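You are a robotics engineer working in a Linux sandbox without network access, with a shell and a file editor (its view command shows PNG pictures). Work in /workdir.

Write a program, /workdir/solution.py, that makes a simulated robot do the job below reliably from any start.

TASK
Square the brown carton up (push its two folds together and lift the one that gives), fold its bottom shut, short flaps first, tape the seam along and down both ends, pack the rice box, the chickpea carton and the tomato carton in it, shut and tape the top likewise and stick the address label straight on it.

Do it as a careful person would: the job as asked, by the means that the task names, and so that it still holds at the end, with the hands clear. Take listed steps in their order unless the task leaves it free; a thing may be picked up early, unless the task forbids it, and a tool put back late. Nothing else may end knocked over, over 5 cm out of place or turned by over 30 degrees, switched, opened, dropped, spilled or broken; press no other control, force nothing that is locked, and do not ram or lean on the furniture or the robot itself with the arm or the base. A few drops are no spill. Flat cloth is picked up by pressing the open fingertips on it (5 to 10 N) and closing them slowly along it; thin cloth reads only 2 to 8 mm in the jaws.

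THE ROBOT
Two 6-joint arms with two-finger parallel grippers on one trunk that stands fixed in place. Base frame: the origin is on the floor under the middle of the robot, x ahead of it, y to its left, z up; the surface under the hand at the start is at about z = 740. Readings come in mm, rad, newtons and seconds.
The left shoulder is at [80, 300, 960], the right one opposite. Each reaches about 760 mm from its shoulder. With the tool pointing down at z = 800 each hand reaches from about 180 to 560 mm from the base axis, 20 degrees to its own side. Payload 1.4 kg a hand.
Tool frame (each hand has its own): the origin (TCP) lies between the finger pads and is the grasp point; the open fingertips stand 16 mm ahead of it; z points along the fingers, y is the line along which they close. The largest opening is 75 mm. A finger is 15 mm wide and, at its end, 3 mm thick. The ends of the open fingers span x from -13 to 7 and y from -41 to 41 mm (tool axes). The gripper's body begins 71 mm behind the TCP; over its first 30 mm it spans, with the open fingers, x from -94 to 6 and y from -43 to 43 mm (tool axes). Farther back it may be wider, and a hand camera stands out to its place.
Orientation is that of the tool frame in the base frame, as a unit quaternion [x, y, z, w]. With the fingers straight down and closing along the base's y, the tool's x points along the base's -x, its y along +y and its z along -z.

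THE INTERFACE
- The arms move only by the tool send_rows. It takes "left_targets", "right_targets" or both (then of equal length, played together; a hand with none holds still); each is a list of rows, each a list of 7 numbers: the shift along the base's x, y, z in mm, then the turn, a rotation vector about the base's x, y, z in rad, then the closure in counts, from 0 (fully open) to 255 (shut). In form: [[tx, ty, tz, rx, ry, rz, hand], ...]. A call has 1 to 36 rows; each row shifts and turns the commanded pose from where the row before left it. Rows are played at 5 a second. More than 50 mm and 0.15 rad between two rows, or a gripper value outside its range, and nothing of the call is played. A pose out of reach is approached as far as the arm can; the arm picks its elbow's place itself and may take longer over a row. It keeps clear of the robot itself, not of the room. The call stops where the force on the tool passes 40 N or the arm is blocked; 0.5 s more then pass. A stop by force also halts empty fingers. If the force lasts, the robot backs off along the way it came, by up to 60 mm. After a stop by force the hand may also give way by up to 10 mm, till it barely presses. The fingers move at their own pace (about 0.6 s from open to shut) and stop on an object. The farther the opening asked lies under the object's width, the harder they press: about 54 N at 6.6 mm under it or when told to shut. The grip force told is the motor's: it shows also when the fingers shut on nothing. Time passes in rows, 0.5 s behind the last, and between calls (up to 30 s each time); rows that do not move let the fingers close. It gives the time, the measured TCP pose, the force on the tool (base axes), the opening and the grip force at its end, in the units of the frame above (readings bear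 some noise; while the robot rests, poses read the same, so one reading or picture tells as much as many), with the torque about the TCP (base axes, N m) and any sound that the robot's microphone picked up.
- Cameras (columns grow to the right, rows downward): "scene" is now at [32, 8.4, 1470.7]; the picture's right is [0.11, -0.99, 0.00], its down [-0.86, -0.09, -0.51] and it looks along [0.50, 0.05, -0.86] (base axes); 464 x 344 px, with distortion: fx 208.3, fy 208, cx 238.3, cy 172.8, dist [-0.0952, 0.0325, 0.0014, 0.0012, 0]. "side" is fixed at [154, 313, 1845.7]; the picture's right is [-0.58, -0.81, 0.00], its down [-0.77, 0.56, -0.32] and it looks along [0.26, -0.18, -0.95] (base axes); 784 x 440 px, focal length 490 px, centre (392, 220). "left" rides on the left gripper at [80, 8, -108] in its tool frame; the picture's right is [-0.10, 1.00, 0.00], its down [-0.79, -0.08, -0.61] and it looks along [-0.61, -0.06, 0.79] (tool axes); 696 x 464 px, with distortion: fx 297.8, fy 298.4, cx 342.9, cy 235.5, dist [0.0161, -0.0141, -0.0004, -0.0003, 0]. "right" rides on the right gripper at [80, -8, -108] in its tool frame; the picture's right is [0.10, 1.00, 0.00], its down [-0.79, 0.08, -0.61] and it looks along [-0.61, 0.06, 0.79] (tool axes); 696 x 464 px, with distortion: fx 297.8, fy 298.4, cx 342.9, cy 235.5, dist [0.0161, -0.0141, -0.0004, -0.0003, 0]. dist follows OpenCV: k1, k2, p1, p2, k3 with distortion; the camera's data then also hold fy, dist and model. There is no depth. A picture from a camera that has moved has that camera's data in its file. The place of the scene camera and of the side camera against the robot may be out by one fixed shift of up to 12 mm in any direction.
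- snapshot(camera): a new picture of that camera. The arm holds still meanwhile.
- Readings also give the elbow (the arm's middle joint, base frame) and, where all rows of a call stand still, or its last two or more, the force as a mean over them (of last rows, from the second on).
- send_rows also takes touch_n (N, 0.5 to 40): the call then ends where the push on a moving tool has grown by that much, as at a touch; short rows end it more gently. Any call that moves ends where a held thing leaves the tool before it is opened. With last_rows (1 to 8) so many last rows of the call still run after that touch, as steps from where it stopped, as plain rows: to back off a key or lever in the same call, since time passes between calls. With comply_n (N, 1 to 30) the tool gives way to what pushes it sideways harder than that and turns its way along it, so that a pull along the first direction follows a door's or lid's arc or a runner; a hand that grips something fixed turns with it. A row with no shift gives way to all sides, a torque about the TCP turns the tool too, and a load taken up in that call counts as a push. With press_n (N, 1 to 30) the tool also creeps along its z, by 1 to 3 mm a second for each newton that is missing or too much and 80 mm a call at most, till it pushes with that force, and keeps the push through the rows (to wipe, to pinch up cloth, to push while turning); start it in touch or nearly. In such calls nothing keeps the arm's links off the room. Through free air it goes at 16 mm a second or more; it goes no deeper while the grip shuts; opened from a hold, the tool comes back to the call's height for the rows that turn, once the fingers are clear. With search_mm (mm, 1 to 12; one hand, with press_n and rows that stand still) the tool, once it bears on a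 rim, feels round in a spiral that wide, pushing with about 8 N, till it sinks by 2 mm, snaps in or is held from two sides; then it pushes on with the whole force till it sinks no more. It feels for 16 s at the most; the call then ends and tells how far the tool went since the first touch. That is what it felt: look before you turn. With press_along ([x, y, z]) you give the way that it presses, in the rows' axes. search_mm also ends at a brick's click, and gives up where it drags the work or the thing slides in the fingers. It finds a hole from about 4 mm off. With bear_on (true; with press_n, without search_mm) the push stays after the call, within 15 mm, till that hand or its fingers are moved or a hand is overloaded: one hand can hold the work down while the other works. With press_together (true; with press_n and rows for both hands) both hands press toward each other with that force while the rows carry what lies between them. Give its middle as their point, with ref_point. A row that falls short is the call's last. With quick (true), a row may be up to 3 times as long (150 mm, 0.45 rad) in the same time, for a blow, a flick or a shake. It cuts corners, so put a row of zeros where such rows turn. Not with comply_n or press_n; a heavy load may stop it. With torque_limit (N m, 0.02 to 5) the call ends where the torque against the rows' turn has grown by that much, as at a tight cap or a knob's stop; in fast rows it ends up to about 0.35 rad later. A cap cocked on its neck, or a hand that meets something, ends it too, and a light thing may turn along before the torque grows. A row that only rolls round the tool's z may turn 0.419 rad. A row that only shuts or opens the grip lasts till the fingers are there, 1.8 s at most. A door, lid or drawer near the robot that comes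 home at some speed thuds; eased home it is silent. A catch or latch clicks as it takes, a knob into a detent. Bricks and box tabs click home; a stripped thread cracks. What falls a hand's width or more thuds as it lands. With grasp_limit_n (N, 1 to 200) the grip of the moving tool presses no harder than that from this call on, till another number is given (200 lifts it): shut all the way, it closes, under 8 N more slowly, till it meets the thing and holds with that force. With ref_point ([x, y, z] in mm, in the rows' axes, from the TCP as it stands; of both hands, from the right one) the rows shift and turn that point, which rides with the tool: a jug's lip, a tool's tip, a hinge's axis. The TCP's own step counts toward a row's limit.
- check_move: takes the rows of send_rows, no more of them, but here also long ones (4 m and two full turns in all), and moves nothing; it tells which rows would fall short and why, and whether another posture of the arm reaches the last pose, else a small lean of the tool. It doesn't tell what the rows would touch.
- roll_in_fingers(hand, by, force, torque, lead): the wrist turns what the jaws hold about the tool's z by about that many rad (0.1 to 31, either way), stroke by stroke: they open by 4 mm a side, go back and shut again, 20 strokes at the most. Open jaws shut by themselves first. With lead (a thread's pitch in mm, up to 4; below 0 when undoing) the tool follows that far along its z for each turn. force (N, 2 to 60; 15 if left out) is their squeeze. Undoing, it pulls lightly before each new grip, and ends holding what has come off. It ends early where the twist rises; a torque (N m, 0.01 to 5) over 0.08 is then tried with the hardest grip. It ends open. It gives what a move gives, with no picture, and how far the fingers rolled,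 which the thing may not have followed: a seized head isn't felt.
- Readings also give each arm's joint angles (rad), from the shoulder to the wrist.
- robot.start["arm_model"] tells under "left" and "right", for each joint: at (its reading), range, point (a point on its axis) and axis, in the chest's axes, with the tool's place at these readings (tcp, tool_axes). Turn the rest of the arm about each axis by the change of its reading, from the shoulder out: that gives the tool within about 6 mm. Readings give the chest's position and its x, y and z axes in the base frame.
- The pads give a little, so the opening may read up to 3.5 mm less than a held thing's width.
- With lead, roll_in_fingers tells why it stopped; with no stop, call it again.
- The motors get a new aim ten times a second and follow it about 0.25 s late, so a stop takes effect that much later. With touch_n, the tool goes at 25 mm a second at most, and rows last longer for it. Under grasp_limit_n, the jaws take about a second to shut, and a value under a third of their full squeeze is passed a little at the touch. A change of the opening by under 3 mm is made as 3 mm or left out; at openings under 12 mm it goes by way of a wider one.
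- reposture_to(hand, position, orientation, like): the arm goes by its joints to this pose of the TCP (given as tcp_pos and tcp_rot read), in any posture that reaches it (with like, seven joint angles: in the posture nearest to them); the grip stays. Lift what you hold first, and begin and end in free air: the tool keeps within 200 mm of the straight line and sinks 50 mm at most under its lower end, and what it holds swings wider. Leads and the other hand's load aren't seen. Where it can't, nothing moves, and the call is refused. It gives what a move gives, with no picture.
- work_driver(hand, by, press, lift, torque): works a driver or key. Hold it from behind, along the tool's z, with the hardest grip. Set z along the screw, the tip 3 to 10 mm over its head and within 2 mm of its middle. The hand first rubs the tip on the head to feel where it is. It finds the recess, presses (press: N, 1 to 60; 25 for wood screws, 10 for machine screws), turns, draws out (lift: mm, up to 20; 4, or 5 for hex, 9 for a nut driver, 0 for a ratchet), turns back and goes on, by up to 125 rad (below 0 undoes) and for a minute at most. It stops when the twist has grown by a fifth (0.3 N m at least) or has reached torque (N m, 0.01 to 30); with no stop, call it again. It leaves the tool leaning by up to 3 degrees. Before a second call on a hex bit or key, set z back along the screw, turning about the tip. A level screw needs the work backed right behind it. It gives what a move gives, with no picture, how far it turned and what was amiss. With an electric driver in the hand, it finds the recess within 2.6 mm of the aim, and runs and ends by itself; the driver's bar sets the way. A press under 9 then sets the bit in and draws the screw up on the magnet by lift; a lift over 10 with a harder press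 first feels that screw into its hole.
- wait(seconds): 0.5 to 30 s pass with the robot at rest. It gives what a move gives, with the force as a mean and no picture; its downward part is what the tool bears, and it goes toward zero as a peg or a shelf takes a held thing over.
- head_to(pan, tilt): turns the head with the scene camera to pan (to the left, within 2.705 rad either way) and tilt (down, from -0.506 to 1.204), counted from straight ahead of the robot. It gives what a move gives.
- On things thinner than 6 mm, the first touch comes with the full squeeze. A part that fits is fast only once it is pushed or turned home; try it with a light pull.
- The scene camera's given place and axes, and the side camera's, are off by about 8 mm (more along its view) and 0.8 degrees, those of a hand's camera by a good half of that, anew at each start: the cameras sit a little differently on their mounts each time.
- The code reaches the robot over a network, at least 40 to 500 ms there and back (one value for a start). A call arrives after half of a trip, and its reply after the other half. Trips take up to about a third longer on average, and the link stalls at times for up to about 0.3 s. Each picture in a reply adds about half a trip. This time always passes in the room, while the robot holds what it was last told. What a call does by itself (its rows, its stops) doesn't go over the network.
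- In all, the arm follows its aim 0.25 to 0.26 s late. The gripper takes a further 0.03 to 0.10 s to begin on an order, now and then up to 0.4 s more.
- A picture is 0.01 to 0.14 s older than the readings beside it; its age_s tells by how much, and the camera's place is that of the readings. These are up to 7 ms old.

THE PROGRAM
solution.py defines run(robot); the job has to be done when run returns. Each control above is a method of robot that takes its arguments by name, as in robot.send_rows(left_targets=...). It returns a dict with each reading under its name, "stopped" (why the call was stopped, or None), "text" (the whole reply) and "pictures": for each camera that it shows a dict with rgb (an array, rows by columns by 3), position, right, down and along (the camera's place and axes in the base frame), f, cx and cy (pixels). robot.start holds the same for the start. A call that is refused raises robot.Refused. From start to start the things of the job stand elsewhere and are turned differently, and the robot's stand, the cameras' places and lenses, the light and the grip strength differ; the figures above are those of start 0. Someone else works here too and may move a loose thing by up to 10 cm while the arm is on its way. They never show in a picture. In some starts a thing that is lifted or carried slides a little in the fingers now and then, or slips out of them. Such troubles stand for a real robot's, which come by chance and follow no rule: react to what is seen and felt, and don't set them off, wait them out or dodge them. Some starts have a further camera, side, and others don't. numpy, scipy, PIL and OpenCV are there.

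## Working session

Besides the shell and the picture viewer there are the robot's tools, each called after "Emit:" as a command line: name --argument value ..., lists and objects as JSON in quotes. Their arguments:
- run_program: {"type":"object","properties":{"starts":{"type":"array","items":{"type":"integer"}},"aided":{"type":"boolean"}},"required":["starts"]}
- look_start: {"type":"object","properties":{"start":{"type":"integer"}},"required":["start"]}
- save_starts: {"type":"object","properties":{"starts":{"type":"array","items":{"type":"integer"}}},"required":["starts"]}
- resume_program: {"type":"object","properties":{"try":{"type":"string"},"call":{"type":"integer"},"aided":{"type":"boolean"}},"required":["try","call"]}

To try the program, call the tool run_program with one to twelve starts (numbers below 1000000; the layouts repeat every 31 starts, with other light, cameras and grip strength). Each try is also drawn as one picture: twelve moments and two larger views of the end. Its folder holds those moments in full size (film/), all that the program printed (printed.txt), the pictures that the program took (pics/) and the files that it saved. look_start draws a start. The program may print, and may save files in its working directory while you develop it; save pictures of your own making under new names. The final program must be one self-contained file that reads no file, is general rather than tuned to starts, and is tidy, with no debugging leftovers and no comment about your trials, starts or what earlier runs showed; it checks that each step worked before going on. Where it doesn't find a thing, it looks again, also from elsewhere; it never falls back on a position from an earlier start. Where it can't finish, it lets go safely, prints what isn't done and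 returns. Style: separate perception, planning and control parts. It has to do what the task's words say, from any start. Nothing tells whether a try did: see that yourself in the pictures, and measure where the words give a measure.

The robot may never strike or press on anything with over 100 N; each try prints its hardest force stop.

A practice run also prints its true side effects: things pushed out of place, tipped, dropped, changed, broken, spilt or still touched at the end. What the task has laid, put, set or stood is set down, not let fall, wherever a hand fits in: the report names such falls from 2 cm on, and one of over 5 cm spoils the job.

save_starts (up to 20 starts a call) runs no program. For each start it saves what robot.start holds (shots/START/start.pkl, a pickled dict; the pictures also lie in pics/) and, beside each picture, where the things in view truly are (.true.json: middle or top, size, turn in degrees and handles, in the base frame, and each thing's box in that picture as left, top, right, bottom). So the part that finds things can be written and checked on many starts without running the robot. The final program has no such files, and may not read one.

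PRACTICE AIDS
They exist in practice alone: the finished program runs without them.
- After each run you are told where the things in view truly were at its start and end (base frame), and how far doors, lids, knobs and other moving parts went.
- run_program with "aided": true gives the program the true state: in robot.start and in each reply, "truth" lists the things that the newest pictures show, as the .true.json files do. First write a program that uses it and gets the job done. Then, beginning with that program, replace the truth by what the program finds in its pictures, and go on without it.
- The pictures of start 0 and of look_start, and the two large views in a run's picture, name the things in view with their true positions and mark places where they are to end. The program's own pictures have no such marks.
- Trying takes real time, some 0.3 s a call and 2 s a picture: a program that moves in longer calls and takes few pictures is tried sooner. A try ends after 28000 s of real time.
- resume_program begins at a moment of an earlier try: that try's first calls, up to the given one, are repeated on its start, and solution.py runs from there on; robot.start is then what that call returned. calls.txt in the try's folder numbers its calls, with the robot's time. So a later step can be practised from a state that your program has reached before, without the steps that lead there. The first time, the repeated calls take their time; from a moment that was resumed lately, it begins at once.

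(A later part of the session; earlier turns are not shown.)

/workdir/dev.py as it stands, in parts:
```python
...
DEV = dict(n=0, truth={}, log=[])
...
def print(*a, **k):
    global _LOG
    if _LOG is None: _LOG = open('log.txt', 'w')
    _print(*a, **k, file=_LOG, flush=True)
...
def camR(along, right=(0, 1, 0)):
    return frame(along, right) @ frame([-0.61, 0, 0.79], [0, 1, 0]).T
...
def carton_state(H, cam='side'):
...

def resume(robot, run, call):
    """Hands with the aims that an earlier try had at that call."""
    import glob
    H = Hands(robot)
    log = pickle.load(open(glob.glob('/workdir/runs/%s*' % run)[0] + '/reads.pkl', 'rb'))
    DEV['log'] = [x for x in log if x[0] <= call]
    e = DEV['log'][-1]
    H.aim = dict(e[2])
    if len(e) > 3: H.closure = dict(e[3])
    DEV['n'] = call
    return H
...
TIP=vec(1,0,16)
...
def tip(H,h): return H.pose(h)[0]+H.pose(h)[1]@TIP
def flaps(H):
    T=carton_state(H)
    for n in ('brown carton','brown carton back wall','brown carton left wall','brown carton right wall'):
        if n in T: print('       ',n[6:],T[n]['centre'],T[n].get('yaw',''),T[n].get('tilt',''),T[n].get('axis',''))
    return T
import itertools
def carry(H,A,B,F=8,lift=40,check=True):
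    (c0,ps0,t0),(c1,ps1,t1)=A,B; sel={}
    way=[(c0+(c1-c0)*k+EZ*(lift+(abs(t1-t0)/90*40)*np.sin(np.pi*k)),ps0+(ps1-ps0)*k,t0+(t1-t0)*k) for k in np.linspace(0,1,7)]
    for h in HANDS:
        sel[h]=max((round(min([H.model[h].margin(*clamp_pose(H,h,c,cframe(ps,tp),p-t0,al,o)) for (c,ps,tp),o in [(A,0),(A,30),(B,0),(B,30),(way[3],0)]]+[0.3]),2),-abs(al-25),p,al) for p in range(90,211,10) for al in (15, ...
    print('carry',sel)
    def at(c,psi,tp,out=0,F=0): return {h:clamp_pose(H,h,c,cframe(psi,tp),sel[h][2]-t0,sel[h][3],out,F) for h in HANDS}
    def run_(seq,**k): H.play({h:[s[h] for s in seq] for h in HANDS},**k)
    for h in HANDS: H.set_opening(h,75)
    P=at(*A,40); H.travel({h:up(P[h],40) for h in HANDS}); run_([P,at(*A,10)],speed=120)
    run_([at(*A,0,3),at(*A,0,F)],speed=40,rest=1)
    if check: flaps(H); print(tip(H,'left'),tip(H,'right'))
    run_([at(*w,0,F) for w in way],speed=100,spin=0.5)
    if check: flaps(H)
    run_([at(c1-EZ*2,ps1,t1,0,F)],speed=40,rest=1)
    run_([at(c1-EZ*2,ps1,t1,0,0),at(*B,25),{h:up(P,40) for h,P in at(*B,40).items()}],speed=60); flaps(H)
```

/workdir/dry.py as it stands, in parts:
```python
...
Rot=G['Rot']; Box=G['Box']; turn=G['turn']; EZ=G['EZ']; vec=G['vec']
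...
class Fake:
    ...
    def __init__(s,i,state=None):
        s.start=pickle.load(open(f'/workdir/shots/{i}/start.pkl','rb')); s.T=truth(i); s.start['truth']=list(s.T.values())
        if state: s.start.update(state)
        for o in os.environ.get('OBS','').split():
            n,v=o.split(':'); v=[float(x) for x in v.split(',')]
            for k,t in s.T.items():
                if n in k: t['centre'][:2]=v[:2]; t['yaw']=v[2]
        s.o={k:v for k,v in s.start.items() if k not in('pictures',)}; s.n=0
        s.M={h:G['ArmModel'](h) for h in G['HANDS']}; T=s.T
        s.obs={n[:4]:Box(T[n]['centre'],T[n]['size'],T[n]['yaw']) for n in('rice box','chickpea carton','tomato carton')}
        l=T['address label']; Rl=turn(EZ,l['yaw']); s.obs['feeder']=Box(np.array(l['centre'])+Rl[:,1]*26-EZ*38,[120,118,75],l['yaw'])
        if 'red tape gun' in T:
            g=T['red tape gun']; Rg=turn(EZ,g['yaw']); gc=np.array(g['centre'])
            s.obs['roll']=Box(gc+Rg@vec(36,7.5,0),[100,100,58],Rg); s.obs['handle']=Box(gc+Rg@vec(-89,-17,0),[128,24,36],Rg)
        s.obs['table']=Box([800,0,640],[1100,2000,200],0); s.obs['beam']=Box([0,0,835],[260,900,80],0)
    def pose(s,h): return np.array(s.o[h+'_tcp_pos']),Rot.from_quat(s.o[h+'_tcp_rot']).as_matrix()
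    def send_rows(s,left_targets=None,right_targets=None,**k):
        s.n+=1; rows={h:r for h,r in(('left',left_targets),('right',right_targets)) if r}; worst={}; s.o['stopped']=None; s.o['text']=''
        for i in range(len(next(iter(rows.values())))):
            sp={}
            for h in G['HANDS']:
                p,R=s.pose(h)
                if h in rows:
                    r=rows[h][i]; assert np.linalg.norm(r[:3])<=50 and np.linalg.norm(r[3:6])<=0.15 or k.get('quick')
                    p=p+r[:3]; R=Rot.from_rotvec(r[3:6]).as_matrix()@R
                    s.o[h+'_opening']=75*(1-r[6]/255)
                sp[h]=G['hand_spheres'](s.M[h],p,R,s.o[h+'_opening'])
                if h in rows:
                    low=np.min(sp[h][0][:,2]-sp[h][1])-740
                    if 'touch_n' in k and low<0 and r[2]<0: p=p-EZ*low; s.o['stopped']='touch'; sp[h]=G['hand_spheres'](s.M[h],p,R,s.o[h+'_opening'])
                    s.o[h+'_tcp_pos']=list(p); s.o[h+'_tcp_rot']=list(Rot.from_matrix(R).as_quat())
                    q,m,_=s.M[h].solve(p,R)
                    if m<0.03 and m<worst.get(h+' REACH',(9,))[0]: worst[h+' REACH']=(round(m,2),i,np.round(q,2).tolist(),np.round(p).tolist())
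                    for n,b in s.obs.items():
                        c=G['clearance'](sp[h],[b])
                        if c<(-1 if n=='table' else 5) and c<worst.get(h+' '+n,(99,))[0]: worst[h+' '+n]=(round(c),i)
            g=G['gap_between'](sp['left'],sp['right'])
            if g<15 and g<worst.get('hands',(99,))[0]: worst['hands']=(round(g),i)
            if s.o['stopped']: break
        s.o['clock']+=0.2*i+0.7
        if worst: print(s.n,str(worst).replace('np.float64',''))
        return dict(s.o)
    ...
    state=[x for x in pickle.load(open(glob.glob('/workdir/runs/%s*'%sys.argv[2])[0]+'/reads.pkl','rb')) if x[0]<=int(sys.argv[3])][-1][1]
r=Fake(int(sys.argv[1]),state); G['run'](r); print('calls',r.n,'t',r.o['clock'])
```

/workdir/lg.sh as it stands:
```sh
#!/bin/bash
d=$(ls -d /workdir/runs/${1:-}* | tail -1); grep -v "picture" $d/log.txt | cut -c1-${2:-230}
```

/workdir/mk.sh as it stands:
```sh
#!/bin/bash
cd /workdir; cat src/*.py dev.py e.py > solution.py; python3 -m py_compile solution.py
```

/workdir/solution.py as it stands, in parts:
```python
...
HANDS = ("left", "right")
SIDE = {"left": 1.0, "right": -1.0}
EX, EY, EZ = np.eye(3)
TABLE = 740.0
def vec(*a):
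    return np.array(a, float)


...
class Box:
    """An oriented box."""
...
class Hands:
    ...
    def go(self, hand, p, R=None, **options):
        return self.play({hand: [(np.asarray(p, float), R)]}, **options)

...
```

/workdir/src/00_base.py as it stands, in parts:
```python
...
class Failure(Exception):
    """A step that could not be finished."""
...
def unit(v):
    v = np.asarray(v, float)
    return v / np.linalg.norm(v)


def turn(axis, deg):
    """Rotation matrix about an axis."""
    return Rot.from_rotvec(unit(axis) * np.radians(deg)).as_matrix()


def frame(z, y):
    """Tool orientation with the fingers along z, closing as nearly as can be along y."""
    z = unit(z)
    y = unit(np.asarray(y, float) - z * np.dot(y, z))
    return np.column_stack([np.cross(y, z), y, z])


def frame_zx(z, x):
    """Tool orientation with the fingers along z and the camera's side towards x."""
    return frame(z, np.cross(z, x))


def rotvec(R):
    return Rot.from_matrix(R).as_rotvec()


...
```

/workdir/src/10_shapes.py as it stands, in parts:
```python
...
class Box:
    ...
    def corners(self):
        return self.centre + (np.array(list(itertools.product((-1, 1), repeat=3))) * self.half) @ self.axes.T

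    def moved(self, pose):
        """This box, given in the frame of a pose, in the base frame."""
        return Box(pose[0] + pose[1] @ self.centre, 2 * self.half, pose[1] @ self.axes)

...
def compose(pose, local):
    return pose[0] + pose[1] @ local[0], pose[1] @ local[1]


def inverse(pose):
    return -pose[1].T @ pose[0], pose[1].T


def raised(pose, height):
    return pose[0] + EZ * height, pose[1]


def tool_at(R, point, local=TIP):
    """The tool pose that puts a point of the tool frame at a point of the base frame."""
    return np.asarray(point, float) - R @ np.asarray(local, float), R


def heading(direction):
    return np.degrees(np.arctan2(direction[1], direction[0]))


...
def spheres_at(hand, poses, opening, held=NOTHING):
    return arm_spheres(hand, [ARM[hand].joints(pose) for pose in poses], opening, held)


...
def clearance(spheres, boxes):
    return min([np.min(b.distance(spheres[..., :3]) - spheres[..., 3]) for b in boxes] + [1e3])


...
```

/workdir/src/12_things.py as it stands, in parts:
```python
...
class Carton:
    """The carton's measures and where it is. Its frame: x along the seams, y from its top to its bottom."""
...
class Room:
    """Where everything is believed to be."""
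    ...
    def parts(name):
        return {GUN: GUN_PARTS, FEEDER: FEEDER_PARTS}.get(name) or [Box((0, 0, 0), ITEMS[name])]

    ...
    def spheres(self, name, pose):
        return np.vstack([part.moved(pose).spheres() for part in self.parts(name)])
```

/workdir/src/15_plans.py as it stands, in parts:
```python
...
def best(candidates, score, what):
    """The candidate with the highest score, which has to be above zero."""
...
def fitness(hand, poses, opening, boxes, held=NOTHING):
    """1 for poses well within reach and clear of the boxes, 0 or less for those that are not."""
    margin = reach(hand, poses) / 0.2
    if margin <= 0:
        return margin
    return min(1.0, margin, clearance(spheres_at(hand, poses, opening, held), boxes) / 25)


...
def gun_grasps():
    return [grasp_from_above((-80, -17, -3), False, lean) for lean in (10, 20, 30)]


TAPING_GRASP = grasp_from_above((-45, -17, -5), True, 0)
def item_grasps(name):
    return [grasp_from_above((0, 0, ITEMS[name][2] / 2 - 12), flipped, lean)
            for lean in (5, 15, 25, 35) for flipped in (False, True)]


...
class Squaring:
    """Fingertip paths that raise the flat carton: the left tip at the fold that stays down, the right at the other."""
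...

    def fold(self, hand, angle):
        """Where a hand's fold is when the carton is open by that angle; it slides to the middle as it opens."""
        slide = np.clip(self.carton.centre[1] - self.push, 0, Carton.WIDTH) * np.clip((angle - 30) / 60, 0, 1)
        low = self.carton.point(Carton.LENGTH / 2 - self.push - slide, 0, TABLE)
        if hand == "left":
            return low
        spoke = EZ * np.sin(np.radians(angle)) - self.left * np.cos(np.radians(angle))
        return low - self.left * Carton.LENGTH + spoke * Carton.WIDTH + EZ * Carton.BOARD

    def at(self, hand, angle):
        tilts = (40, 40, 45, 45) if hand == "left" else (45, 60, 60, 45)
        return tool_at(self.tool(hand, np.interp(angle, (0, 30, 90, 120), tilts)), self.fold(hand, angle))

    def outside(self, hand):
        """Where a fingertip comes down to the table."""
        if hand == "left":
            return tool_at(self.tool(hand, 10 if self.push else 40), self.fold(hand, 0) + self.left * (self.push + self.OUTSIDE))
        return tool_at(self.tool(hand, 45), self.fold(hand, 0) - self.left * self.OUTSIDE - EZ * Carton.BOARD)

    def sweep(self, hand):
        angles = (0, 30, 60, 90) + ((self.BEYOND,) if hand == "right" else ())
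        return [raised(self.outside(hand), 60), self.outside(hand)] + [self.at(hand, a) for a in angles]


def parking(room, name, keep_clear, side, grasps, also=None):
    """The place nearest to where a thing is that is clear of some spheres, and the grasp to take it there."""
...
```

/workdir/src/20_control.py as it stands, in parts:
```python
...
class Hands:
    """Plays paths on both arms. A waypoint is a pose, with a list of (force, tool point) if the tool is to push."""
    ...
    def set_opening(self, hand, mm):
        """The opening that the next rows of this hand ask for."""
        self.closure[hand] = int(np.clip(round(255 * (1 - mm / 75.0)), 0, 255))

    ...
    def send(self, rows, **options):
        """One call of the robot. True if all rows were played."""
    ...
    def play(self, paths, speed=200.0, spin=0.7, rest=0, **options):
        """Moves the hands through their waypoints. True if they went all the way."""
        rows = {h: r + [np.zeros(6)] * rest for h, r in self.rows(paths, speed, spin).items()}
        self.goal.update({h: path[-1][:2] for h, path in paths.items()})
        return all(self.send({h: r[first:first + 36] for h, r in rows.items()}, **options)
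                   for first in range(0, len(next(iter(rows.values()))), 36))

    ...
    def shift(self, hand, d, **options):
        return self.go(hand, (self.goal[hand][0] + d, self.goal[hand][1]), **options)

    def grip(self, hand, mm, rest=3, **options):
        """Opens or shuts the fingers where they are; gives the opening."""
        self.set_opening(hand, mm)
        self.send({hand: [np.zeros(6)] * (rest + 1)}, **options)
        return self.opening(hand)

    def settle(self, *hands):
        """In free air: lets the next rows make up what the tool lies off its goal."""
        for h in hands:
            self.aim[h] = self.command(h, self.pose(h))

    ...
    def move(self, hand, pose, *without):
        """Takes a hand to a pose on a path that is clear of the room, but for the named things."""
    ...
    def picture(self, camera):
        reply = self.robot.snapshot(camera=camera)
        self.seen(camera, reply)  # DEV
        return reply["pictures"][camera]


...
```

```bash
cd /workdir; python3 - <<'E'
s=open('src/15_plans.py').read()
s+='''

def clamp_tool(hand, pitch, splay):
    """A tool orientation in the carton's frame with both open fingertips on an end wall."""
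    back = turn(EX, pitch) @ EZ
    return frame_zx(-SIDE[hand] * EX * np.cos(np.radians(splay)) + back * np.sin(np.radians(splay)), -back)


class Carrying:
    """The way of the carton from one rest to another, clamped by its end walls between the two hands."""
    OUTSIDE, LIFT, STEPS = 32.0, 12.0, 20

    def __init__(self, room, goal):
        self.start, self.goal = room.carton, goal
        boxes = room.boxes("carton", "table")
        self.way = [self.between(k) for k in np.linspace(0, 1, self.STEPS + 1)]
        self.tools = {}
        for hand in HANDS:
            def score(choice):
                self.tools[hand] = clamp_tool(hand, choice[0] - self.start.tip, choice[1])
                poses = [self.at(hand, pose) for pose in self.way[::5]] + \\
                        [self.at(hand, end.pose, self.OUTSIDE) for end in (self.start, goal)]
                value = fitness(hand, poses, 75, boxes)
                return min(value, (clearance(spheres_at(hand, poses, 75), room.FIXED[:1]) + 1) / 15) - abs(choice[1] - 25) / 100

            choice = best(itertools.product(range(70, 221, 10), (25, 20, 30, 15)), score, "clamp the carton")
            self.fitness = min(score(choice), getattr(self, "fitness", 1))

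    def between(self, k):
        a, b = self.start, self.goal
        c = a.but(xy=a.centre + (b.centre - a.centre) * k, psi=a.psi + (b.psi - a.psi) * k, tip=a.tip + (b.tip - a.tip) * k)
        return raised(c.pose, self.LIFT)

    def at(self, hand, pose, outside=0.0):
        return compose(pose, tool_at(self.tools[hand], EX * SIDE[hand] * (Carton.LENGTH / 2 + Carton.BOARD + outside)))
'''
open('src/15_plans.py','w').write(s)
E
cat > src/30_job.py <<'E'


# ---------------------------------------------------------------- the job

class Job:
    def __init__(self, robot):
        self.room = Room()
        self.hands = Hands(robot, self.room)
        self.eyes = Eyes(self.hands, self.room)
        self.holding = {}

    # ---- things in one hand

    def pick(self, hand, name, grasp, width=75):
        H, room = self.hands, self.room
        H.set_opening(hand, width)
        H.move(hand, raised(compose(room.poses[name], grasp), 75))
        self.eyes.find(name)
        tool = compose(room.poses[name], grasp)
        H.go(hand, raised(tool, 50), tool, speed=120)
        if H.grip(hand, 0, rest=4, grasp_limit_n=200 if name == GUN else 20) < 15:
            raise Failure("the %s is not in the fingers" % name)
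        local = compose(inverse(tool), room.poses.pop(name))
        self.holding[hand] = name, grasp
        H.held[hand] = room.spheres(name, local)
        H.weight[hand] = [(EZ * GUN_WEIGHT, local[0] + local[1] @ GUN_MASS_CENTRE)] if name == GUN else [(EZ * 2.5, local[0])]
        H.go(hand, raised(tool, 70), speed=120)

    def put(self, hand, place, width=75):
        H = self.hands
        name, grasp = self.holding[hand]
        tool = compose(place, grasp)
        H.move(hand, raised(tool, 65))
        H.go(hand, raised(tool, 12), speed=120)
        H.go(hand, raised(tool, -12), touch_n=4)
        H.weight[hand], H.held[hand] = [], NOTHING
        H.set_opening(hand, width)
        H.go(hand, H.pose(hand), rest=3)
        self.room.poses[name] = place
        del self.holding[hand]
        H.go(hand, raised(tool, 75), speed=150)
        H.settle(hand)

    def make_room(self, squaring):
        room = self.room
        lane = [room.carton.but(xy=room.carton.centre - squaring.left * squaring.push).box, Box((470, -20, 770), (280, 400, 60))]
        for hand, names in (("left", ("chickpea carton", "rice box")), ("right", (GUN,))):
            keep = np.vstack([spheres_at(hand, squaring.sweep(hand), 0).reshape(-1, 4)] + [b.spheres() for b in lane])
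            for name in names:
                if name == GUN:
                    place, grasp = parking(room, name, keep, hand, gun_grasps(), TAPING_GRASP)
                elif clearance(keep, [room.parts(name)[0].moved(room.poses[name])]) < 20:
                    place, grasp = parking(room, name, keep, hand, item_grasps(name))
                else:
                    continue
                print('park', name, place[0], heading(place[1][:, 0]))  # DEV
                self.pick(hand, name, grasp)
                self.put(hand, place)

    # ---- the carton

    def square(self, plan):
        H, left = self.hands, plan.left
        for h in HANDS:
            H.set_opening(h, 0)
            H.move(h, raised(plan.outside(h), 60))
        H.play({h: [raised(plan.outside(h), 18)] for h in HANDS}, speed=120, rest=1)
        H.settle(*HANDS)
        level = {}
        for h in HANDS:
            if h == "left" and plan.push:
                H.go(h, raised(plan.outside(h), -20), touch_n=5)
                dz = H.tip(h)[2] - TABLE + 2
                H.go(h, raised(plan.outside(h), dz), raised(tool_at(plan.outside(h)[1], plan.fold(h, 0)), dz), speed=60)
                H.go(h, raised(tool_at(plan.at(h, 0)[1], plan.fold(h, 0) + left * 8), 18), speed=80, rest=1)
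                H.settle(h)
            H.shift(h, -EZ * 38, touch_n=5)
            level[h] = H.tip(h)[2] - TABLE + (0 if h == "left" else 7 - Carton.BOARD)
        drift = {h: EZ * level[h] for h in HANDS}

        def step(angle, force, down=2.0):
            tools = {h: plan.at(h, angle) for h in HANDS}
            line = unit(plan.fold("left", angle) - plan.fold("right", angle))
            pushes = {"left": -line * force - EZ * down - EZ * np.dot(-line, EZ) * force, "right": line * force}
            return {h: (tools[h][0] + drift[h] - EZ * (6 if h == "right" and angle else 0), tools[h][1], [(pushes[h], TIP)]) for h in HANDS}

        def run(*steps, **options):
            return H.play({h: [s[h] for s in steps] for h in HANDS}, **options)

        H.go("right", raised(plan.outside("right"), level["right"] + Carton.BOARD))
        run(step(0, 6, 1), speed=35, rest=2)
        print('   tips', H.tip('left') - plan.fold('left', 0), H.tip('right') - plan.fold('right', 0), level)  # DEV
        for h in HANDS:
            drift[h] = drift[h] + left * np.dot(H.tip(h) - plan.fold(h, 0), left)
        for angle, force in ((6, 9), (12, 13), (16, 17), (20, 21)):
            run(step(angle, force), speed=50, rest=1)
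            if carton_state(H).get('brown carton left wall', {}).get('now', 0) > 6: break  # DEV
        run(*[step(a, 4) for a in (30, 45, 60, 75, 90)], speed=70)
        print('   tips', H.tip('left') - plan.fold('left', 90), H.tip('right') - plan.fold('right', 90))  # DEV
        carton_state(H)  # DEV
        H.go("left", (H.pose("left")[0] + left * 40 + EZ * 60, H.pose("left")[1]), speed=120)
        self.room.carton = self.room.carton.but(xy=plan.fold("left", 90) - left * Carton.LENGTH / 2, flat=False)
        H.move("left", REST["left"])

        def arc(angle, force, back=0.0):
            p, R = plan.at("right", angle)
            spoke = EZ * np.sin(np.radians(angle)) - left * np.cos(np.radians(angle))
            return p + drift["right"] + spoke * back, R, [(-spoke * force, TIP)]

        H.go("right", *[arc(a, 4) for a in (100, 110, 120, plan.BEYOND)], speed=60, rest=1)
        carton_state(H)  # DEV
        H.go("right", *[arc(a, 2) for a in (120, 110, 100)], arc(90, 0, 25), arc(80, 0, 60), speed=60)
        H.settle("right")
        carton_state(H)  # DEV

    def carry(self, goal):
        H = self.hands
        plan = Carrying(self.room, goal)
        start = plan.start.pose
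        for h in HANDS:
            H.set_opening(h, 75)
            H.move(h, plan.at(h, start, plan.OUTSIDE))
        H.play({h: [plan.at(h, start, 12)] for h in HANDS}, speed=80)
        H.play({h: [plan.at(h, start, -20)] for h in HANDS}, touch_n=5)
        flaps(H); print('   tips', H.tip('left'), H.tip('right'), np.linalg.norm(H.tip('left') - H.tip('right')))  # DEV
        poses = [start] * 4 + [raised(start, 6)] + plan.way + [raised(goal.pose, 5), goal.pose, raised(goal.pose, -2)]
        rows = [np.concatenate([b[0] - a[0], rotvec(b[1] @ a[1].T)]) for a, b in zip(poses, poses[1:])]
        H.send({h: rows for h in HANDS}, press_n=10, press_together=True, ref_point=[float(x) for x in start[0] - H.pose("right")[0]])
        flaps(H); print('   tips', H.tip('left'), H.tip('right'), np.linalg.norm(H.tip('left') - H.tip('right')))  # DEV
        H.play({h: [plan.at(h, goal.pose, plan.OUTSIDE)] for h in HANDS}, speed=60)
        H.settle(*HANDS)
        self.room.carton = goal
        flaps(H)  # DEV
E
cat >> src/15_plans.py <<'E'


REST = {h: (vec(230, SIDE[h] * 520, 990), turn(EZ, SIDE[h] * 50) @ frame(vec(0.3, 0, -1), EY)) for h in HANDS}
E
python3 - <<'E'
s=open('/workdir/dev.py').read()
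s=s[:s.index('def resume(')]
s+='''
def flaps(H):
    T=carton_state(H)
    print('       ',' '.join('%s%s%s'%(n[13:14],np.array(T[n]['centre']).astype(int),T[n].get('tilt','')) for n in ('brown carton','brown carton back wall','brown carton left wall','brown carton right wall') if n in T))
    return T
class Eyes:
    def __init__(s,H,room): s.H,s.room=H,room
    def T(s):
        s.H.picture('side'); return DEV['truth']
    def survey(s):
        for t in s.H.robot.start['truth']: DEV['truth'][t['name']]=t
        for h in HANDS: s.H.travel_rest(h) if 0 else None
        T=DEV['truth']; room=s.room
        for n in list(ITEMS)+[GUN,FEEDER]: s.find(n,False)
        room.carton=Carton(T['brown carton']['centre'],T['brown carton']['yaw']+180,flat=True)
        room.edge=min(room.parts(n)[0].moved(room.poses[n]).corners()[:,0].min() for n in ITEMS)-20
    def find(s,n,look=True):
        T=s.T() if look and 'dry' not in os.getcwd() else DEV['truth']
        if look and 'dry' in os.getcwd(): return
        t=T[{GUN:'red tape gun',FEEDER:'address label'}.get(n,n)]; R=turn(EZ,t['yaw'])
        if n in ITEMS and n in s.room.poses and R[:,0]@s.room.poses[n][1][:,0]<0: R=turn(EZ,t['yaw']+180)
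        s.room.poses[n]=(np.array(t['centre']),R)
def mark(J,label=''):
    H=J.hands
    st=dict(hands={k:v for k,v in vars(H).items() if k not in('robot','room','read')},poses=J.room.poses,edge=J.room.edge,carton=dict(xy=J.room.carton.centre,psi=J.room.carton.psi,tip=J.room.carton.tip,flat=J.room.carton.flat,shut=J.room.carton.shut),job={k:v for k,v in vars(J).items() if k not in('room','hands','eyes')},truth=DEV['truth'])
    pickle.dump(st,open('state%03d.pkl'%DEV['n'],'wb')); print('=== MARK',DEV['n'],label)
def resume(robot,run,call):
    import glob
    J=Job(robot); d=glob.glob('/workdir/runs/%s*'%run)[0]; st=pickle.load(open(d+'/state%03d.pkl'%call,'rb'))
    vars(J.hands).update(st['hands']); J.room.poses=st['poses']; J.room.edge=st['edge']; J.room.carton=Carton(**st['carton']); vars(J).update(st['job']); DEV['truth']=st['truth']
    DEV['log']=[x for x in pickle.load(open(d+'/reads.pkl','rb')) if x[0]<=call]; DEV['n']=call
    return J
def look_pose(target,cam,right=None):
    along=unit(np.array(target,float)-cam); R=camR(along,np.cross(EZ,along) if right is None else right)
    return np.array(cam,float)-R@vec(80,0,-108),R
def run(robot):
    import traceback
    try: exp(robot)
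    except Exception: print(traceback.format_exc()[-900:])
'''
open('/workdir/dev.py','w').write(s)
s=open('/workdir/dry.py').read()
s=s.replace("G['hand_spheres'](s.M[h],p,R,s.o[h+'_opening'])","G['spheres_at'](h,[(p,R)],s.o[h+'_opening'])[0]").replace("sp[h][0][:,2]-sp[h][1]","sp[h][:,2]-sp[h][:,3]")
s=s.replace("s.o[h+'_opening']=75*(1-r[6]/255)","s.o[h+'_opening']=max(75*(1-r[6]/255),24 if 'grasp_limit_n' in k else 0)")
s=s.replace("p=p+r[:3]; R=","r=np.array(r); ref=s.pose('right')[0]+k['ref_point'] if 'ref_point' in k and i==0 and h=='left' else locals().get('ref')\n                    if 'ref_point' in k: p=ref+Rot.from_rotvec(r[3:6]).as_matrix()@(p-ref); ref=ref+(r[:3] if h=='right' else 0)\n                    p=p+r[:3]; R=")
s=s.replace("for n,b in s.obs.items():","for n,b in list(s.obs.items())[3:4]+list(s.obs.items())[-2:]:")
s=s.replace("print('calls',r.n,'t',r.o['clock'])","print('calls',r.n,'t',r.o['clock']); os.system(\"grep -v -e '^ *[0-9]* t' -e picture -e 'bbf' -e '^ *$' -e '^        ' log.txt\")")
open('/workdir/dry.py','w').write(s)
E
cat > e.py <<'E'
def exp(robot):
    J=Job(robot); H=J.hands
    J.eyes.survey()
    plan=Squaring(J.room)
    J.make_room(plan); mark(J,'room')
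    J.square(plan); mark(J,'square')
    c=J.room.carton
    J.carry(c.but(xy=(470,0),psi=90,tip=90)); mark(J,'tipped')
    H.picture('scene')
E
./mk.sh; python3 dry.py 4
```

```text
    best reach the left fold 0.9 (40, 33)
    best reach the right fold 1.0 0
park chickpea carton [420. 360. 761.] 15.000000000000002
, in play
    return all(self.send({h: r[first:first + 36] for h, r in rows.items()}, **options)
  File "solution.py", line 597, in <genexpr>
    return all(self.send({h: r[first:first + 36] for h, r in rows.items()}, **options)
  File "solution.py", line 581, in send
    self.read = self.robot.send_rows(**options, **{
  File "/workdir/dry.py", line 47, in send_rows
    q,m,_=s.M[h].solve(p,R)
    ^^^^^
ValueError: not enough values to unpack (expected 3, got 2)
calls 1 t 0.0
```

```bash
cd /workdir; sed -i 's/q,m,_=s.M/q,m=s.M/' dry.py; python3 dry.py 4
```

```text
    best reach the left fold 0.9 (40, 33)
    best reach the right fold 1.0 0
park chickpea carton [420. 360. 761.] 15.000000000000002
park tape gun [ 560. -460.  769.] 45.00000000000001
=== MARK 18 room
=== MARK 44 square
    best clamp the carton 0.98 (110, 25)
    best clamp the carton 1.0 (110, 25)
=== MARK 53 tipped
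37 {'left table': (-1, 13)}
calls 54 t 80.90000000000002
```

Emit:
run_program --starts '[4]' --aided true

```text
start 4: the program ran to its end; ended at 95 s after 52 calls; force stops 1, the hardest at 40 N; side effects: none; picture: runs/024_start4/film.png
truly, at the start (base frame, mm): brown carton middle [465.0, 107.0, 742.0], turned -90.0 degrees; rice box middle [395.0, 490.0, 760.0], turned 48.0 degrees; brown carton inside top [420.0, 107.0, 828.0], turned -90.0 degrees; chickpea carton middle [453.0, 309.0, 761.0], turned -15.0 degrees; tomato carton middle [433.0, -404.0, 759.0], turned -91.0 degrees; address label middle [570.0, 358.0, 815.0], turned -90.0 degrees; brown carton back bottom flap middle [371.0, -62.0, 752.0], turned to 0.0 degrees (shut 90.0, open 0.0); brown carton front bottom flap middle [371.0, 107.0, 742.0], turned to 0.0 degrees (shut 90.0, open 0.0); brown carton back wall middle [465.0, -62.0, 752.0], turned to 178.0 degrees (shut 90.0, open 0.0); brown carton left bottom flap middle [375.0, 143.0, 749.0], turned to 0.0 degrees (shut 90.0, open 0.0); brown carton left wall middle [465.0, 143.0, 749.0], turned to 2.0 degrees (shut 90.0, open 0.0); brown carton back top flap middle [559.0, -62.0, 752.0], turned to 0.0 degrees (shut 90.0, open 0.0); brown carton front top flap middle [559.0, 107.0, 742.0], turned to 0.0 degrees (shut 90.0, open 0.0); brown carton left top flap middle [555.0, 143.0, 749.0], turned to 0.0 degrees (shut 90.0, open 0.0); red tape gun middle [494.0, -277.0, 769.0], turned 0.0 degrees
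truly, at the end (base frame, mm): brown carton middle [467.0, 65.0, 742.0], turned -88.0 degrees; rice box middle [395.0, 490.0, 760.0], turned 48.0 degrees; brown carton inside top [423.0, 64.0, 828.0], turned -88.0 degrees; chickpea carton middle [417.0, 357.0, 761.0], turned 14.0 degrees; tomato carton middle [433.0, -404.0, 759.0], turned -91.0 degrees; address label middle [570.0, 358.0, 815.0], turned -90.0 degrees; brown carton back wall middle [474.0, -104.0, 752.0], turned to 178.0 degrees (shut 90.0, open 0.0); brown carton left wall middle [466.0, 101.0, 749.0], turned to 2.0 degrees (shut 90.0, open 0.0); brown carton left top flap middle [556.0, 104.0, 749.0], turned to -0.0 degrees (shut 90.0, open 0.0); brown carton right top flap middle [565.0, -136.0, 745.0], turned to 0.1 degrees (shut 90.0, open 0.0); brown carton back bottom flap middle [380.0, -108.0, 752.0], turned to 0.0 degrees (shut 90.0, open 0.0); brown carton back top flap middle [568.0, -101.0, 752.0], turned to 0.0 degrees (shut 90.0, open 0.0); brown carton left bottom flap middle [376.0, 97.0, 749.0], turned to 0.0 degrees (shut 90.0, open 0.0); brown carton front top flap middle [561.0, 69.0, 742.0], turned to 0.4 degrees (shut 90.0, open 0.0); brown carton front bottom flap middle [373.0, 62.0, 742.0], turned to 0.3 degrees (shut 90.0, open 0.0); label feeder middle [596.0, 357.0, 777.0], turned -90.0 degrees
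truly, parts that move: brown carton back bottom flap turns from 90 (shut) to 0 (open) degrees: 0 at the start, 0 to 0 on the way, 0 at the end; brown carton front bottom flap turns from 90 (shut) to 0 (open) degrees: 0 at the start, 0 to 0.4 on the way, 0.3 at the end; brown carton back wall turns from 90 (shut) to 0 (open) degrees: 178 at the start, 148.3 to 178 on the way, 178 at the end; brown carton left bottom flap turns from 90 (shut) to 0 (open) degrees: 0 at the start, 0 to 0 on the way, 0 at the end; brown carton left wall turns from 90 (shut) to 0 (open) degrees: 2 at the start, 2 to 31.7 on the way, 2 at the end; brown carton back top flap turns from 90 (shut) to 0 (open) degrees: 0 at the start, 0 to 0 on the way, 0 at the end; brown carton front top flap turns from 90 (shut) to 0 (open) degrees: 0 at the start, 0 to 0.4 on the way, 0.4 at the end; brown carton left top flap turns from 90 (shut) to 0 (open) degrees: 0 at the start, 0 to 0 on the way, -0 at the end
```

```bash
cd /workdir; ./lg.sh "" 210
```

```text
    best reach the left fold 0.9 (40, 33)
    best reach the right fold 1.0 0
park chickpea carton [420. 360. 761.] 15.000000000000002
 1 t 3.8 | l [453 309 845] e[-1.2 2.3 -2.9] r[0 0 0] F[2 0 0] o75.0 
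 3 t 5.4 | l [453 309 770] e[1.1 -2.7 2.5] r[0 0 0] F[1 0 -1] o75.0 
 4 t 8.4 | l [453 309 770] e[1. -2.  1.8] r[0 0 0] F[1 1 1] o56.5 
 5 t 9.9 | l [457 309 842] e[-3.6 -1.2 0.3] r[0 1 0] F[-2 0 -4] o56.2 
 6 t 12.1 | l [424 361 837] e[-2.6 -3.1 2. ] r[0 1 0] F[0 0 -2] o56.0 
 7 t 13.3 | l [424 361 784] e[-4. -1.7 -3.5] r[0 1 0] F[0 0 -2] o56.0 
 8 t 14.7 | l [420 360 772] e[0. 0. 0.] r[0 0 0] F[0 0 -1] o56.0 TOUCH1l
 9 t 16.3 | l [420 360 772] e[0. 0.4 0.1] r[0 0 0] F[0 -1 0] o75.0 
 10 t 17.5 | l [420 360 845] e[-0.2 -1.7 -0.2] r[0 0 0] F[0 0 -1] o75.0 
park tape gun [ 560. -460.  769.] 45.00000000000001
 11 t 21.4 | r [414 -294 841] e[1.  0.1 -0.1] r[0 0 0] F[-1 0 0] o75.0 
 13 t 23.2 | r [414 -294 766] e[1. 1. 1.3] r[0 0 0] F[1 0 0] o75.0 
 14 t 25.2 | r [414 -294 766] e[1.4 0.7 1. ] r[0 0 0] F[1 0 4] o21.8 
 15 t 26.7 | r [427 -293 841] e[-14.4 -0.8 -4.3] r[0 3 0] F[0 1 -4] o21.8 
 16 t 29.8 | r [522 -525 836] e[-8.1 -5. -3.7] r[-2 2 0] F[-3 2 -4] o21.8 
 17 t 31.0 | r [522 -525 783] e[-6.2 -4. -4.6] r[-2 2 0] F[-2 1 -4] o21.8 
 18 t 32.4 | r [515 -531 768] e[0. 0. 0.] r[0 0 0] F[-1 0 2] o21.8 TOUCH1r
 19 t 34.2 | r [515 -531 768] e[1.4 0.3 0.6] r[0 0 0] F[-1 0 0] o75.0 
 20 t 35.5 | r [515 -529 841] e[-0.4 1.3 -1.7] r[0 0 0] F[-3 1 0] o75.0 
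=== MARK 20 room
 21 t 37.7 | l [457 257 814] e[2.1 -0.8 1.3] r[0 0 0] F[0 1 0] o48.0 
 22 t 41.7 | r [466 -262 811] e[-0.5 -0.5 2.4] r[0 -1 0] F[1 -1 -1] o0.0 
 23 t 43.0 | l [457 257 772] e[-0.4 1.4 0. ] r[0 0 0] F[0 0 0] o0.0 | r [466 -262 769] e[-0.4 -1.  0.5] r[0 0 0] F[-1 1 0] o0.0 
 24 t 44.5 | l [456 259 759] e[0. 0. 0.] r[0 0 0] F[0 0 1] o0.0 TOUCH1l
 25 t 46.7 | l [457 189 761] e[-0.5 -0.3 -0.3] r[0 0 0] F[-2 1 0] o0.0 
 26 t 48.3 | l [457 204 769] e[-0.6 0.4 -0.1] r[1 0 0] F[0 0 1] o0.0 
 27 t 49.8 | l [456 202 759] e[0. 0. 0.] r[0 0 0] F[0 0 -1] o0.0 TOUCH1l
 28 t 51.4 | r [466 -261 756] e[0. 0. 0.] r[0 0 0] F[1 -1 0] o0.0 TOUCH1r
 29 t 52.3 | r [466 -262 763] e[0.7 -1.5 -2.5] r[0 0 0] F[1 0 0] o0.0 
 30 t 54.5 | l [450 185 763] e[4.  8.8 -3.6] r[3 -1 1] F[-1 6 1] o0.0 | r [465 -224 770] e[1.2 -11.6 -6.6] r[-4 -2 1] F[2 -8 1] o0.0 
   tips [-3.2 -2.3  8.6] [ 0.2 -0.8  9. ] {'left': np.float64(8.157759405688921), 'right': np.float64(7.824637019286001)}
 31 t 55.7 | l [446 178 764] e[7.9 13.7 -5.1] r[4 -1 2] F[-2 10 3] o0.0 | r [465 -220 785] e[0.9 -15.8 -15. ] r[-6 -2 1] F[0 -8 0] o0.0 
     bbf=0 btf=0 bw=177 fbf=0 ftf=0 lbf=0 ltf=0 lw=2 | inside [422  64 830] y-90 t | 
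 33 t 57.3 | l [442 171 768] e[11.4 20. -9. ] r[6 -2 3] F[-1 10 2] o0.0 | r [465 -214 805] e[2.9 -19.9 -15.9] r[-7 -2 1] F[3 -12  0] o0.0 
     bbf=0 btf=0 bw=169 fbf=0 ftf=0 lbf=0 ltf=0 lw=10 | inside [423  62 828] y-89 t | 
 35 t 59.5 | l [457 191 758] e[0. 0. 0.] r[0 0 0] F[-2 4 4] o0.0 | r [466 -215 858] e[0. 0. 0.] r[0 0 0] F[0 -4 1] o0.0 stopped in row 7 (left hand): FORCE 40 N
   tips [-0.3 62.1  7.5] [  0.5 -81.2 -64.1]
     bbf=0 btf=0 bw=148 fbf=0 ftf=0 lbf=0 ltf=0 lw=31 rbf=0 | inside [426  62 833] y-89 t | 
 37 t 61.1 | l [457 231 818] e[-2.6 -2.8 -0.7] r[0 0 0] F[0 0 -1] o0.0 
 38 t 65.5 | l [230 520 990] e[1.2 -3.7 -2.9] r[0 0 0] F[0 0 -1] o0.0 
 39 t 70.3 | r [466 -29 881] e[-0.6 2.9 3. ] r[2 0 0] F[0 -1 0] o0.0 
     bbf=0 btf=0 bw=177 fbf=0 ftf=0 lbf=0 ltf=0 lw=2 | inside [424  62 828] y-88 t | 
 41 t 74.6 | r [466 -163 986] e[-0.4 2.4 4.8] r[1 1 0] F[-3 0 0] o0.0 
     bbf=0 btf=0 bw=177 fbf=0 ftf=0 lbf=0 ltf=0 lw=2 | inside [424  62 828] y-88 t | 
=== MARK 42 square
    best clamp the carton 0.98 (110, 25)
    best clamp the carton 1.0 (110, 25)
 43 t 80.6 | l [459 170 831] e[-2.7 2.  4.7] r[0 -1 0] F[-1 -1 1] o75.0 
 44 t 83.4 | r [459 -170 831] e[1.2 0.1 -1.1] r[0 -1 0] F[0 -1 0] o75.0 
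 45 t 84.5 | l [459 150 831] e[-0.5 -0.1 -0.3] r[0 0 0] F[0 -1 -1] o75.0 | r [459 -150 831] e[0.  0.1 -1. ] r[0 0 0] F[0 0 1] o75.0 
 46 t 86.4 | l [459 118 831] e[-1.7 -0.1 -0.7] r[0 1 0] F[-1 0 0] o75.0 | r [459 -118 831] e[-1.  1.3 -0.7] r[0 0 1] F[-1 0 1] o75.0 
     bbf=0 btf=0 bw=178 fbf=0 ftf=0 lbf=0 ltf=0 lw=2 | inside [423  61 832] y-88 t | 
        [467  65 746]2 b[ 474 -105  750] l[466 100 754]
   tips [463.3 103.4 827.7] [ 463.9 -102.1  827.9] 205.51640588845544
 48 t 91.7 | l [465 40 913] e[0. 0. 0.] r[0 0 0] F[-1 0 0] o75.0 | r [466 -38 914] e[0. 0. 0.] r[0 0 0] F[1 0 0] o75.0 left OUT: row 22 (row 22: joint 6 at its end; short by 2.0 mm and 0.035 rad) ; right OUT: r
     bbf=0 btf=0 bw=178 fbf=0 ftf=0 lbf=0 ltf=0 lw=2 | inside [423  64 828] y-88 t | 
        [467  65 742]0 b[ 474 -104  752] l[466 101 749]
   tips [464.7  24.7 907. ] [466.2 -23.4 908.1] 48.11831613810268
 50 t 94.9 | l [472 170 881] e[1. -2.2 0.6] r[0 0 1] F[-2 -1 0] o75.0 | r [472 -170 881] e[0.9 1. 3.3] r[0 0 0] F[-1 1 0] o75.0 
     bbf=0 btf=0 bw=178 fbf=0 ftf=0 lbf=0 ltf=0 lw=2 | inside [423  64 828] y-88 t | 
        [467  65 742]0 b[ 474 -104  752] l[466 101 749]
=== MARK 51 tipped
```

```bash
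cd /workdir; python3 - <<'E'
s=open('src/15_plans.py').read()
s=s.replace('''is when the carton is open by that angle; it slides to the middle as it opens."""
        slide = np.clip(self.carton.centre[1] - self.push, 0, Carton.WIDTH) * np.clip((angle - 30) / 60, 0, 1)
''','''is when the carton is open by that angle and has slid to the right."""
''').replace('def fold(self, hand, angle):','def fold(self, hand, angle, slide=0.0):').replace('def at(self, hand, angle):','def at(self, hand, angle, slide=0.0):').replace('tilts)), self.fold(hand, angle))','tilts)), self.fold(hand, angle, slide))')
s=s.replace('''        angles = (0, 30, 60, 90) + ((self.BEYOND,) if hand == "right" else ())
        return [raised(self.outside(hand), 60), self.outside(hand)] + [self.at(hand, a) for a in angles]''','''        return [raised(self.outside(hand), 60), self.outside(hand)] + [self.at(hand, a) for a in (0, 30, 60, 90)] + \\
               [self.at(hand, a, self.slide) for a in ((90,) if hand == "left" else (90, self.BEYOND))]

    @property
    def slide(self):
        return float(np.clip(self.carton.centre[1] - self.push, 0, Carton.WIDTH))''')
open('src/15_plans.py','w').write(s)
s=open('src/30_job.py').read()
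s=s.replace('''        def step(angle, force, down=2.0):
            tools = {h: plan.at(h, angle) for h in HANDS}''','''        def step(angle, force, down=1.0, slide=0.0):
            tools = {h: plan.at(h, angle, slide) for h in HANDS}''')
s=s.replace('''        H.go("left", (H.pose("left")[0] + left * 40''','''        drift["left"] = drift["left"] + EZ * 12
        run(step(90, 2, 0), step(90, 2, 0, plan.slide), speed=70)
        carton_state(H)  # DEV
        H.go("left", (H.pose("left")[0] + left * 40''')
s=s.replace('xy=plan.fold("left", 90) - left','xy=plan.fold("left", 90, plan.slide) - left').replace('p, R = plan.at("right", angle)','p, R = plan.at("right", angle, plan.slide)')
s=s.replace('''            run(step(angle, force), speed=50, rest=1)
            if carton_state(H).get('brown carton left wall', {}).get('now', 0) > 6: break  # DEV
        run(*[step(a, 4) for a in (30, 45, 60, 75, 90)], speed=70)''','''            run(step(angle, force), speed=50, rest=1)
            carton_state(H)  # DEV
        run(step(20, 5), *[step(a, 4) for a in (30, 45, 60, 75, 90)], speed=70)''')
open('src/30_job.py','w').write(s)
E
cat > e.py <<'E'
def exp(robot):
    J=resume(robot,'024',20); H=J.hands
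    plan=Squaring(J.room)
    J.square(plan); mark(J,'square')
    c=J.room.carton
    J.carry(c.but(xy=(470,0),psi=90,tip=90)); mark(J,'tipped')
    H.picture('scene')
E
./mk.sh; python3 dry.py 4 024 20
```

```text
    best reach the left fold 0.9 (40, 33)
    best reach the right fold 1.0 0
=== MARK 48 square
    best clamp the carton 0.98 (110, 25)
    best clamp the carton 1.0 (110, 25)
=== MARK 57 tipped
calls 38 t 91.10000000000001
```

Emit:
resume_program --try "024_start4" --call 20 --aided true

```text
start 4: the program ran to its end; ended at 101 s after 38 calls; force stops 0; side effects: none; picture: runs/025_start4/film.png
truly, at the start (base frame, mm): brown carton middle [465.0, 107.0, 742.0], turned -90.0 degrees; rice box middle [395.0, 490.0, 760.0], turned 48.0 degrees; brown carton inside top [420.0, 107.0, 828.0], turned -90.0 degrees; chickpea carton middle [453.0, 309.0, 761.0], turned -15.0 degrees; tomato carton middle [433.0, -404.0, 759.0], turned -91.0 degrees; address label middle [570.0, 358.0, 815.0], turned -90.0 degrees; brown carton back bottom flap middle [371.0, -62.0, 752.0], turned to 0.0 degrees (shut 90.0, open 0.0); brown carton front bottom flap middle [371.0, 107.0, 742.0], turned to 0.0 degrees (shut 90.0, open 0.0); brown carton back wall middle [465.0, -62.0, 752.0], turned to 178.0 degrees (shut 90.0, open 0.0); brown carton left bottom flap middle [375.0, 143.0, 749.0], turned to 0.0 degrees (shut 90.0, open 0.0); brown carton left wall middle [465.0, 143.0, 749.0], turned to 2.0 degrees (shut 90.0, open 0.0); brown carton back top flap middle [559.0, -62.0, 752.0], turned to 0.0 degrees (shut 90.0, open 0.0); brown carton front top flap middle [559.0, 107.0, 742.0], turned to 0.0 degrees (shut 90.0, open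 0.0); brown carton left top flap middle [555.0, 143.0, 749.0], turned to 0.0 degrees (shut 90.0, open 0.0); red tape gun middle [494.0, -277.0, 769.0], turned 0.0 degrees
truly, at the end (base frame, mm): brown carton middle [462.0, 43.0, 742.0], turned -86.0 degrees; rice box middle [395.0, 490.0, 760.0], turned 48.0 degrees; brown carton inside top [417.0, 40.0, 828.0], turned -86.0 degrees; chickpea carton middle [417.0, 357.0, 761.0], turned 14.0 degrees; tomato carton middle [433.0, -404.0, 759.0], turned -91.0 degrees; address label middle [570.0, 358.0, 815.0], turned -90.0 degrees; brown carton back wall middle [472.0, -126.0, 752.0], turned to 178.0 degrees (shut 90.0, open 0.0); brown carton left wall middle [459.0, 78.0, 749.0], turned to 2.0 degrees (shut 90.0, open 0.0); brown carton back bottom flap middle [378.0, -132.0, 752.0], turned to 0.0 degrees (shut 90.0, open 0.0); brown carton back top flap middle [566.0, -121.0, 752.0], turned to 0.0 degrees (shut 90.0, open 0.0); brown carton left top flap middle [549.0, 84.0, 749.0], turned to 0.0 degrees (shut 90.0, open 0.0); brown carton left bottom flap middle [370.0, 73.0, 749.0], turned to 0.0 degrees (shut 90.0, open 0.0); brown carton front top flap middle [555.0, 49.0, 742.0], turned to 0.0 degrees (shut 90.0, open 0.0); brown carton front bottom flap middle [368.0, 37.0, 742.0], turned to 0.0 degrees (shut 90.0, open 0.0); label feeder middle [596.0, 357.0, 777.0], turned -90.0 degrees; red tape gun middle [556.0, -456.0, 769.0], turned 48.0 degrees
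truly, parts that move: brown carton back bottom flap turns from 90 (shut) to 0 (open) degrees: 0 at the start, 0 to 0 on the way, 0 at the end; brown carton front bottom flap turns from 90 (shut) to 0 (open) degrees: 0 at the start, 0 to 0 on the way, 0 at the end; brown carton back wall turns from 90 (shut) to 0 (open) degrees: 178 at the start, 178 to 178 on the way, 178 at the end; brown carton left bottom flap turns from 90 (shut) to 0 (open) degrees: 0 at the start, 0 to 0 on the way, 0 at the end; brown carton left wall turns from 90 (shut) to 0 (open) degrees: 2 at the start, 2 to 2 on the way, 2 at the end; brown carton back top flap turns from 90 (shut) to 0 (open) degrees: 0 at the start, 0 to 0 on the way, 0 at the end; brown carton front top flap turns from 90 (shut) to 0 (open) degrees: 0 at the start, 0 to 0 on the way, 0 at the end; brown carton left top flap turns from 90 (shut) to 0 (open) degrees: 0 at the start, 0 to 0 on the way, 0 at the end
```

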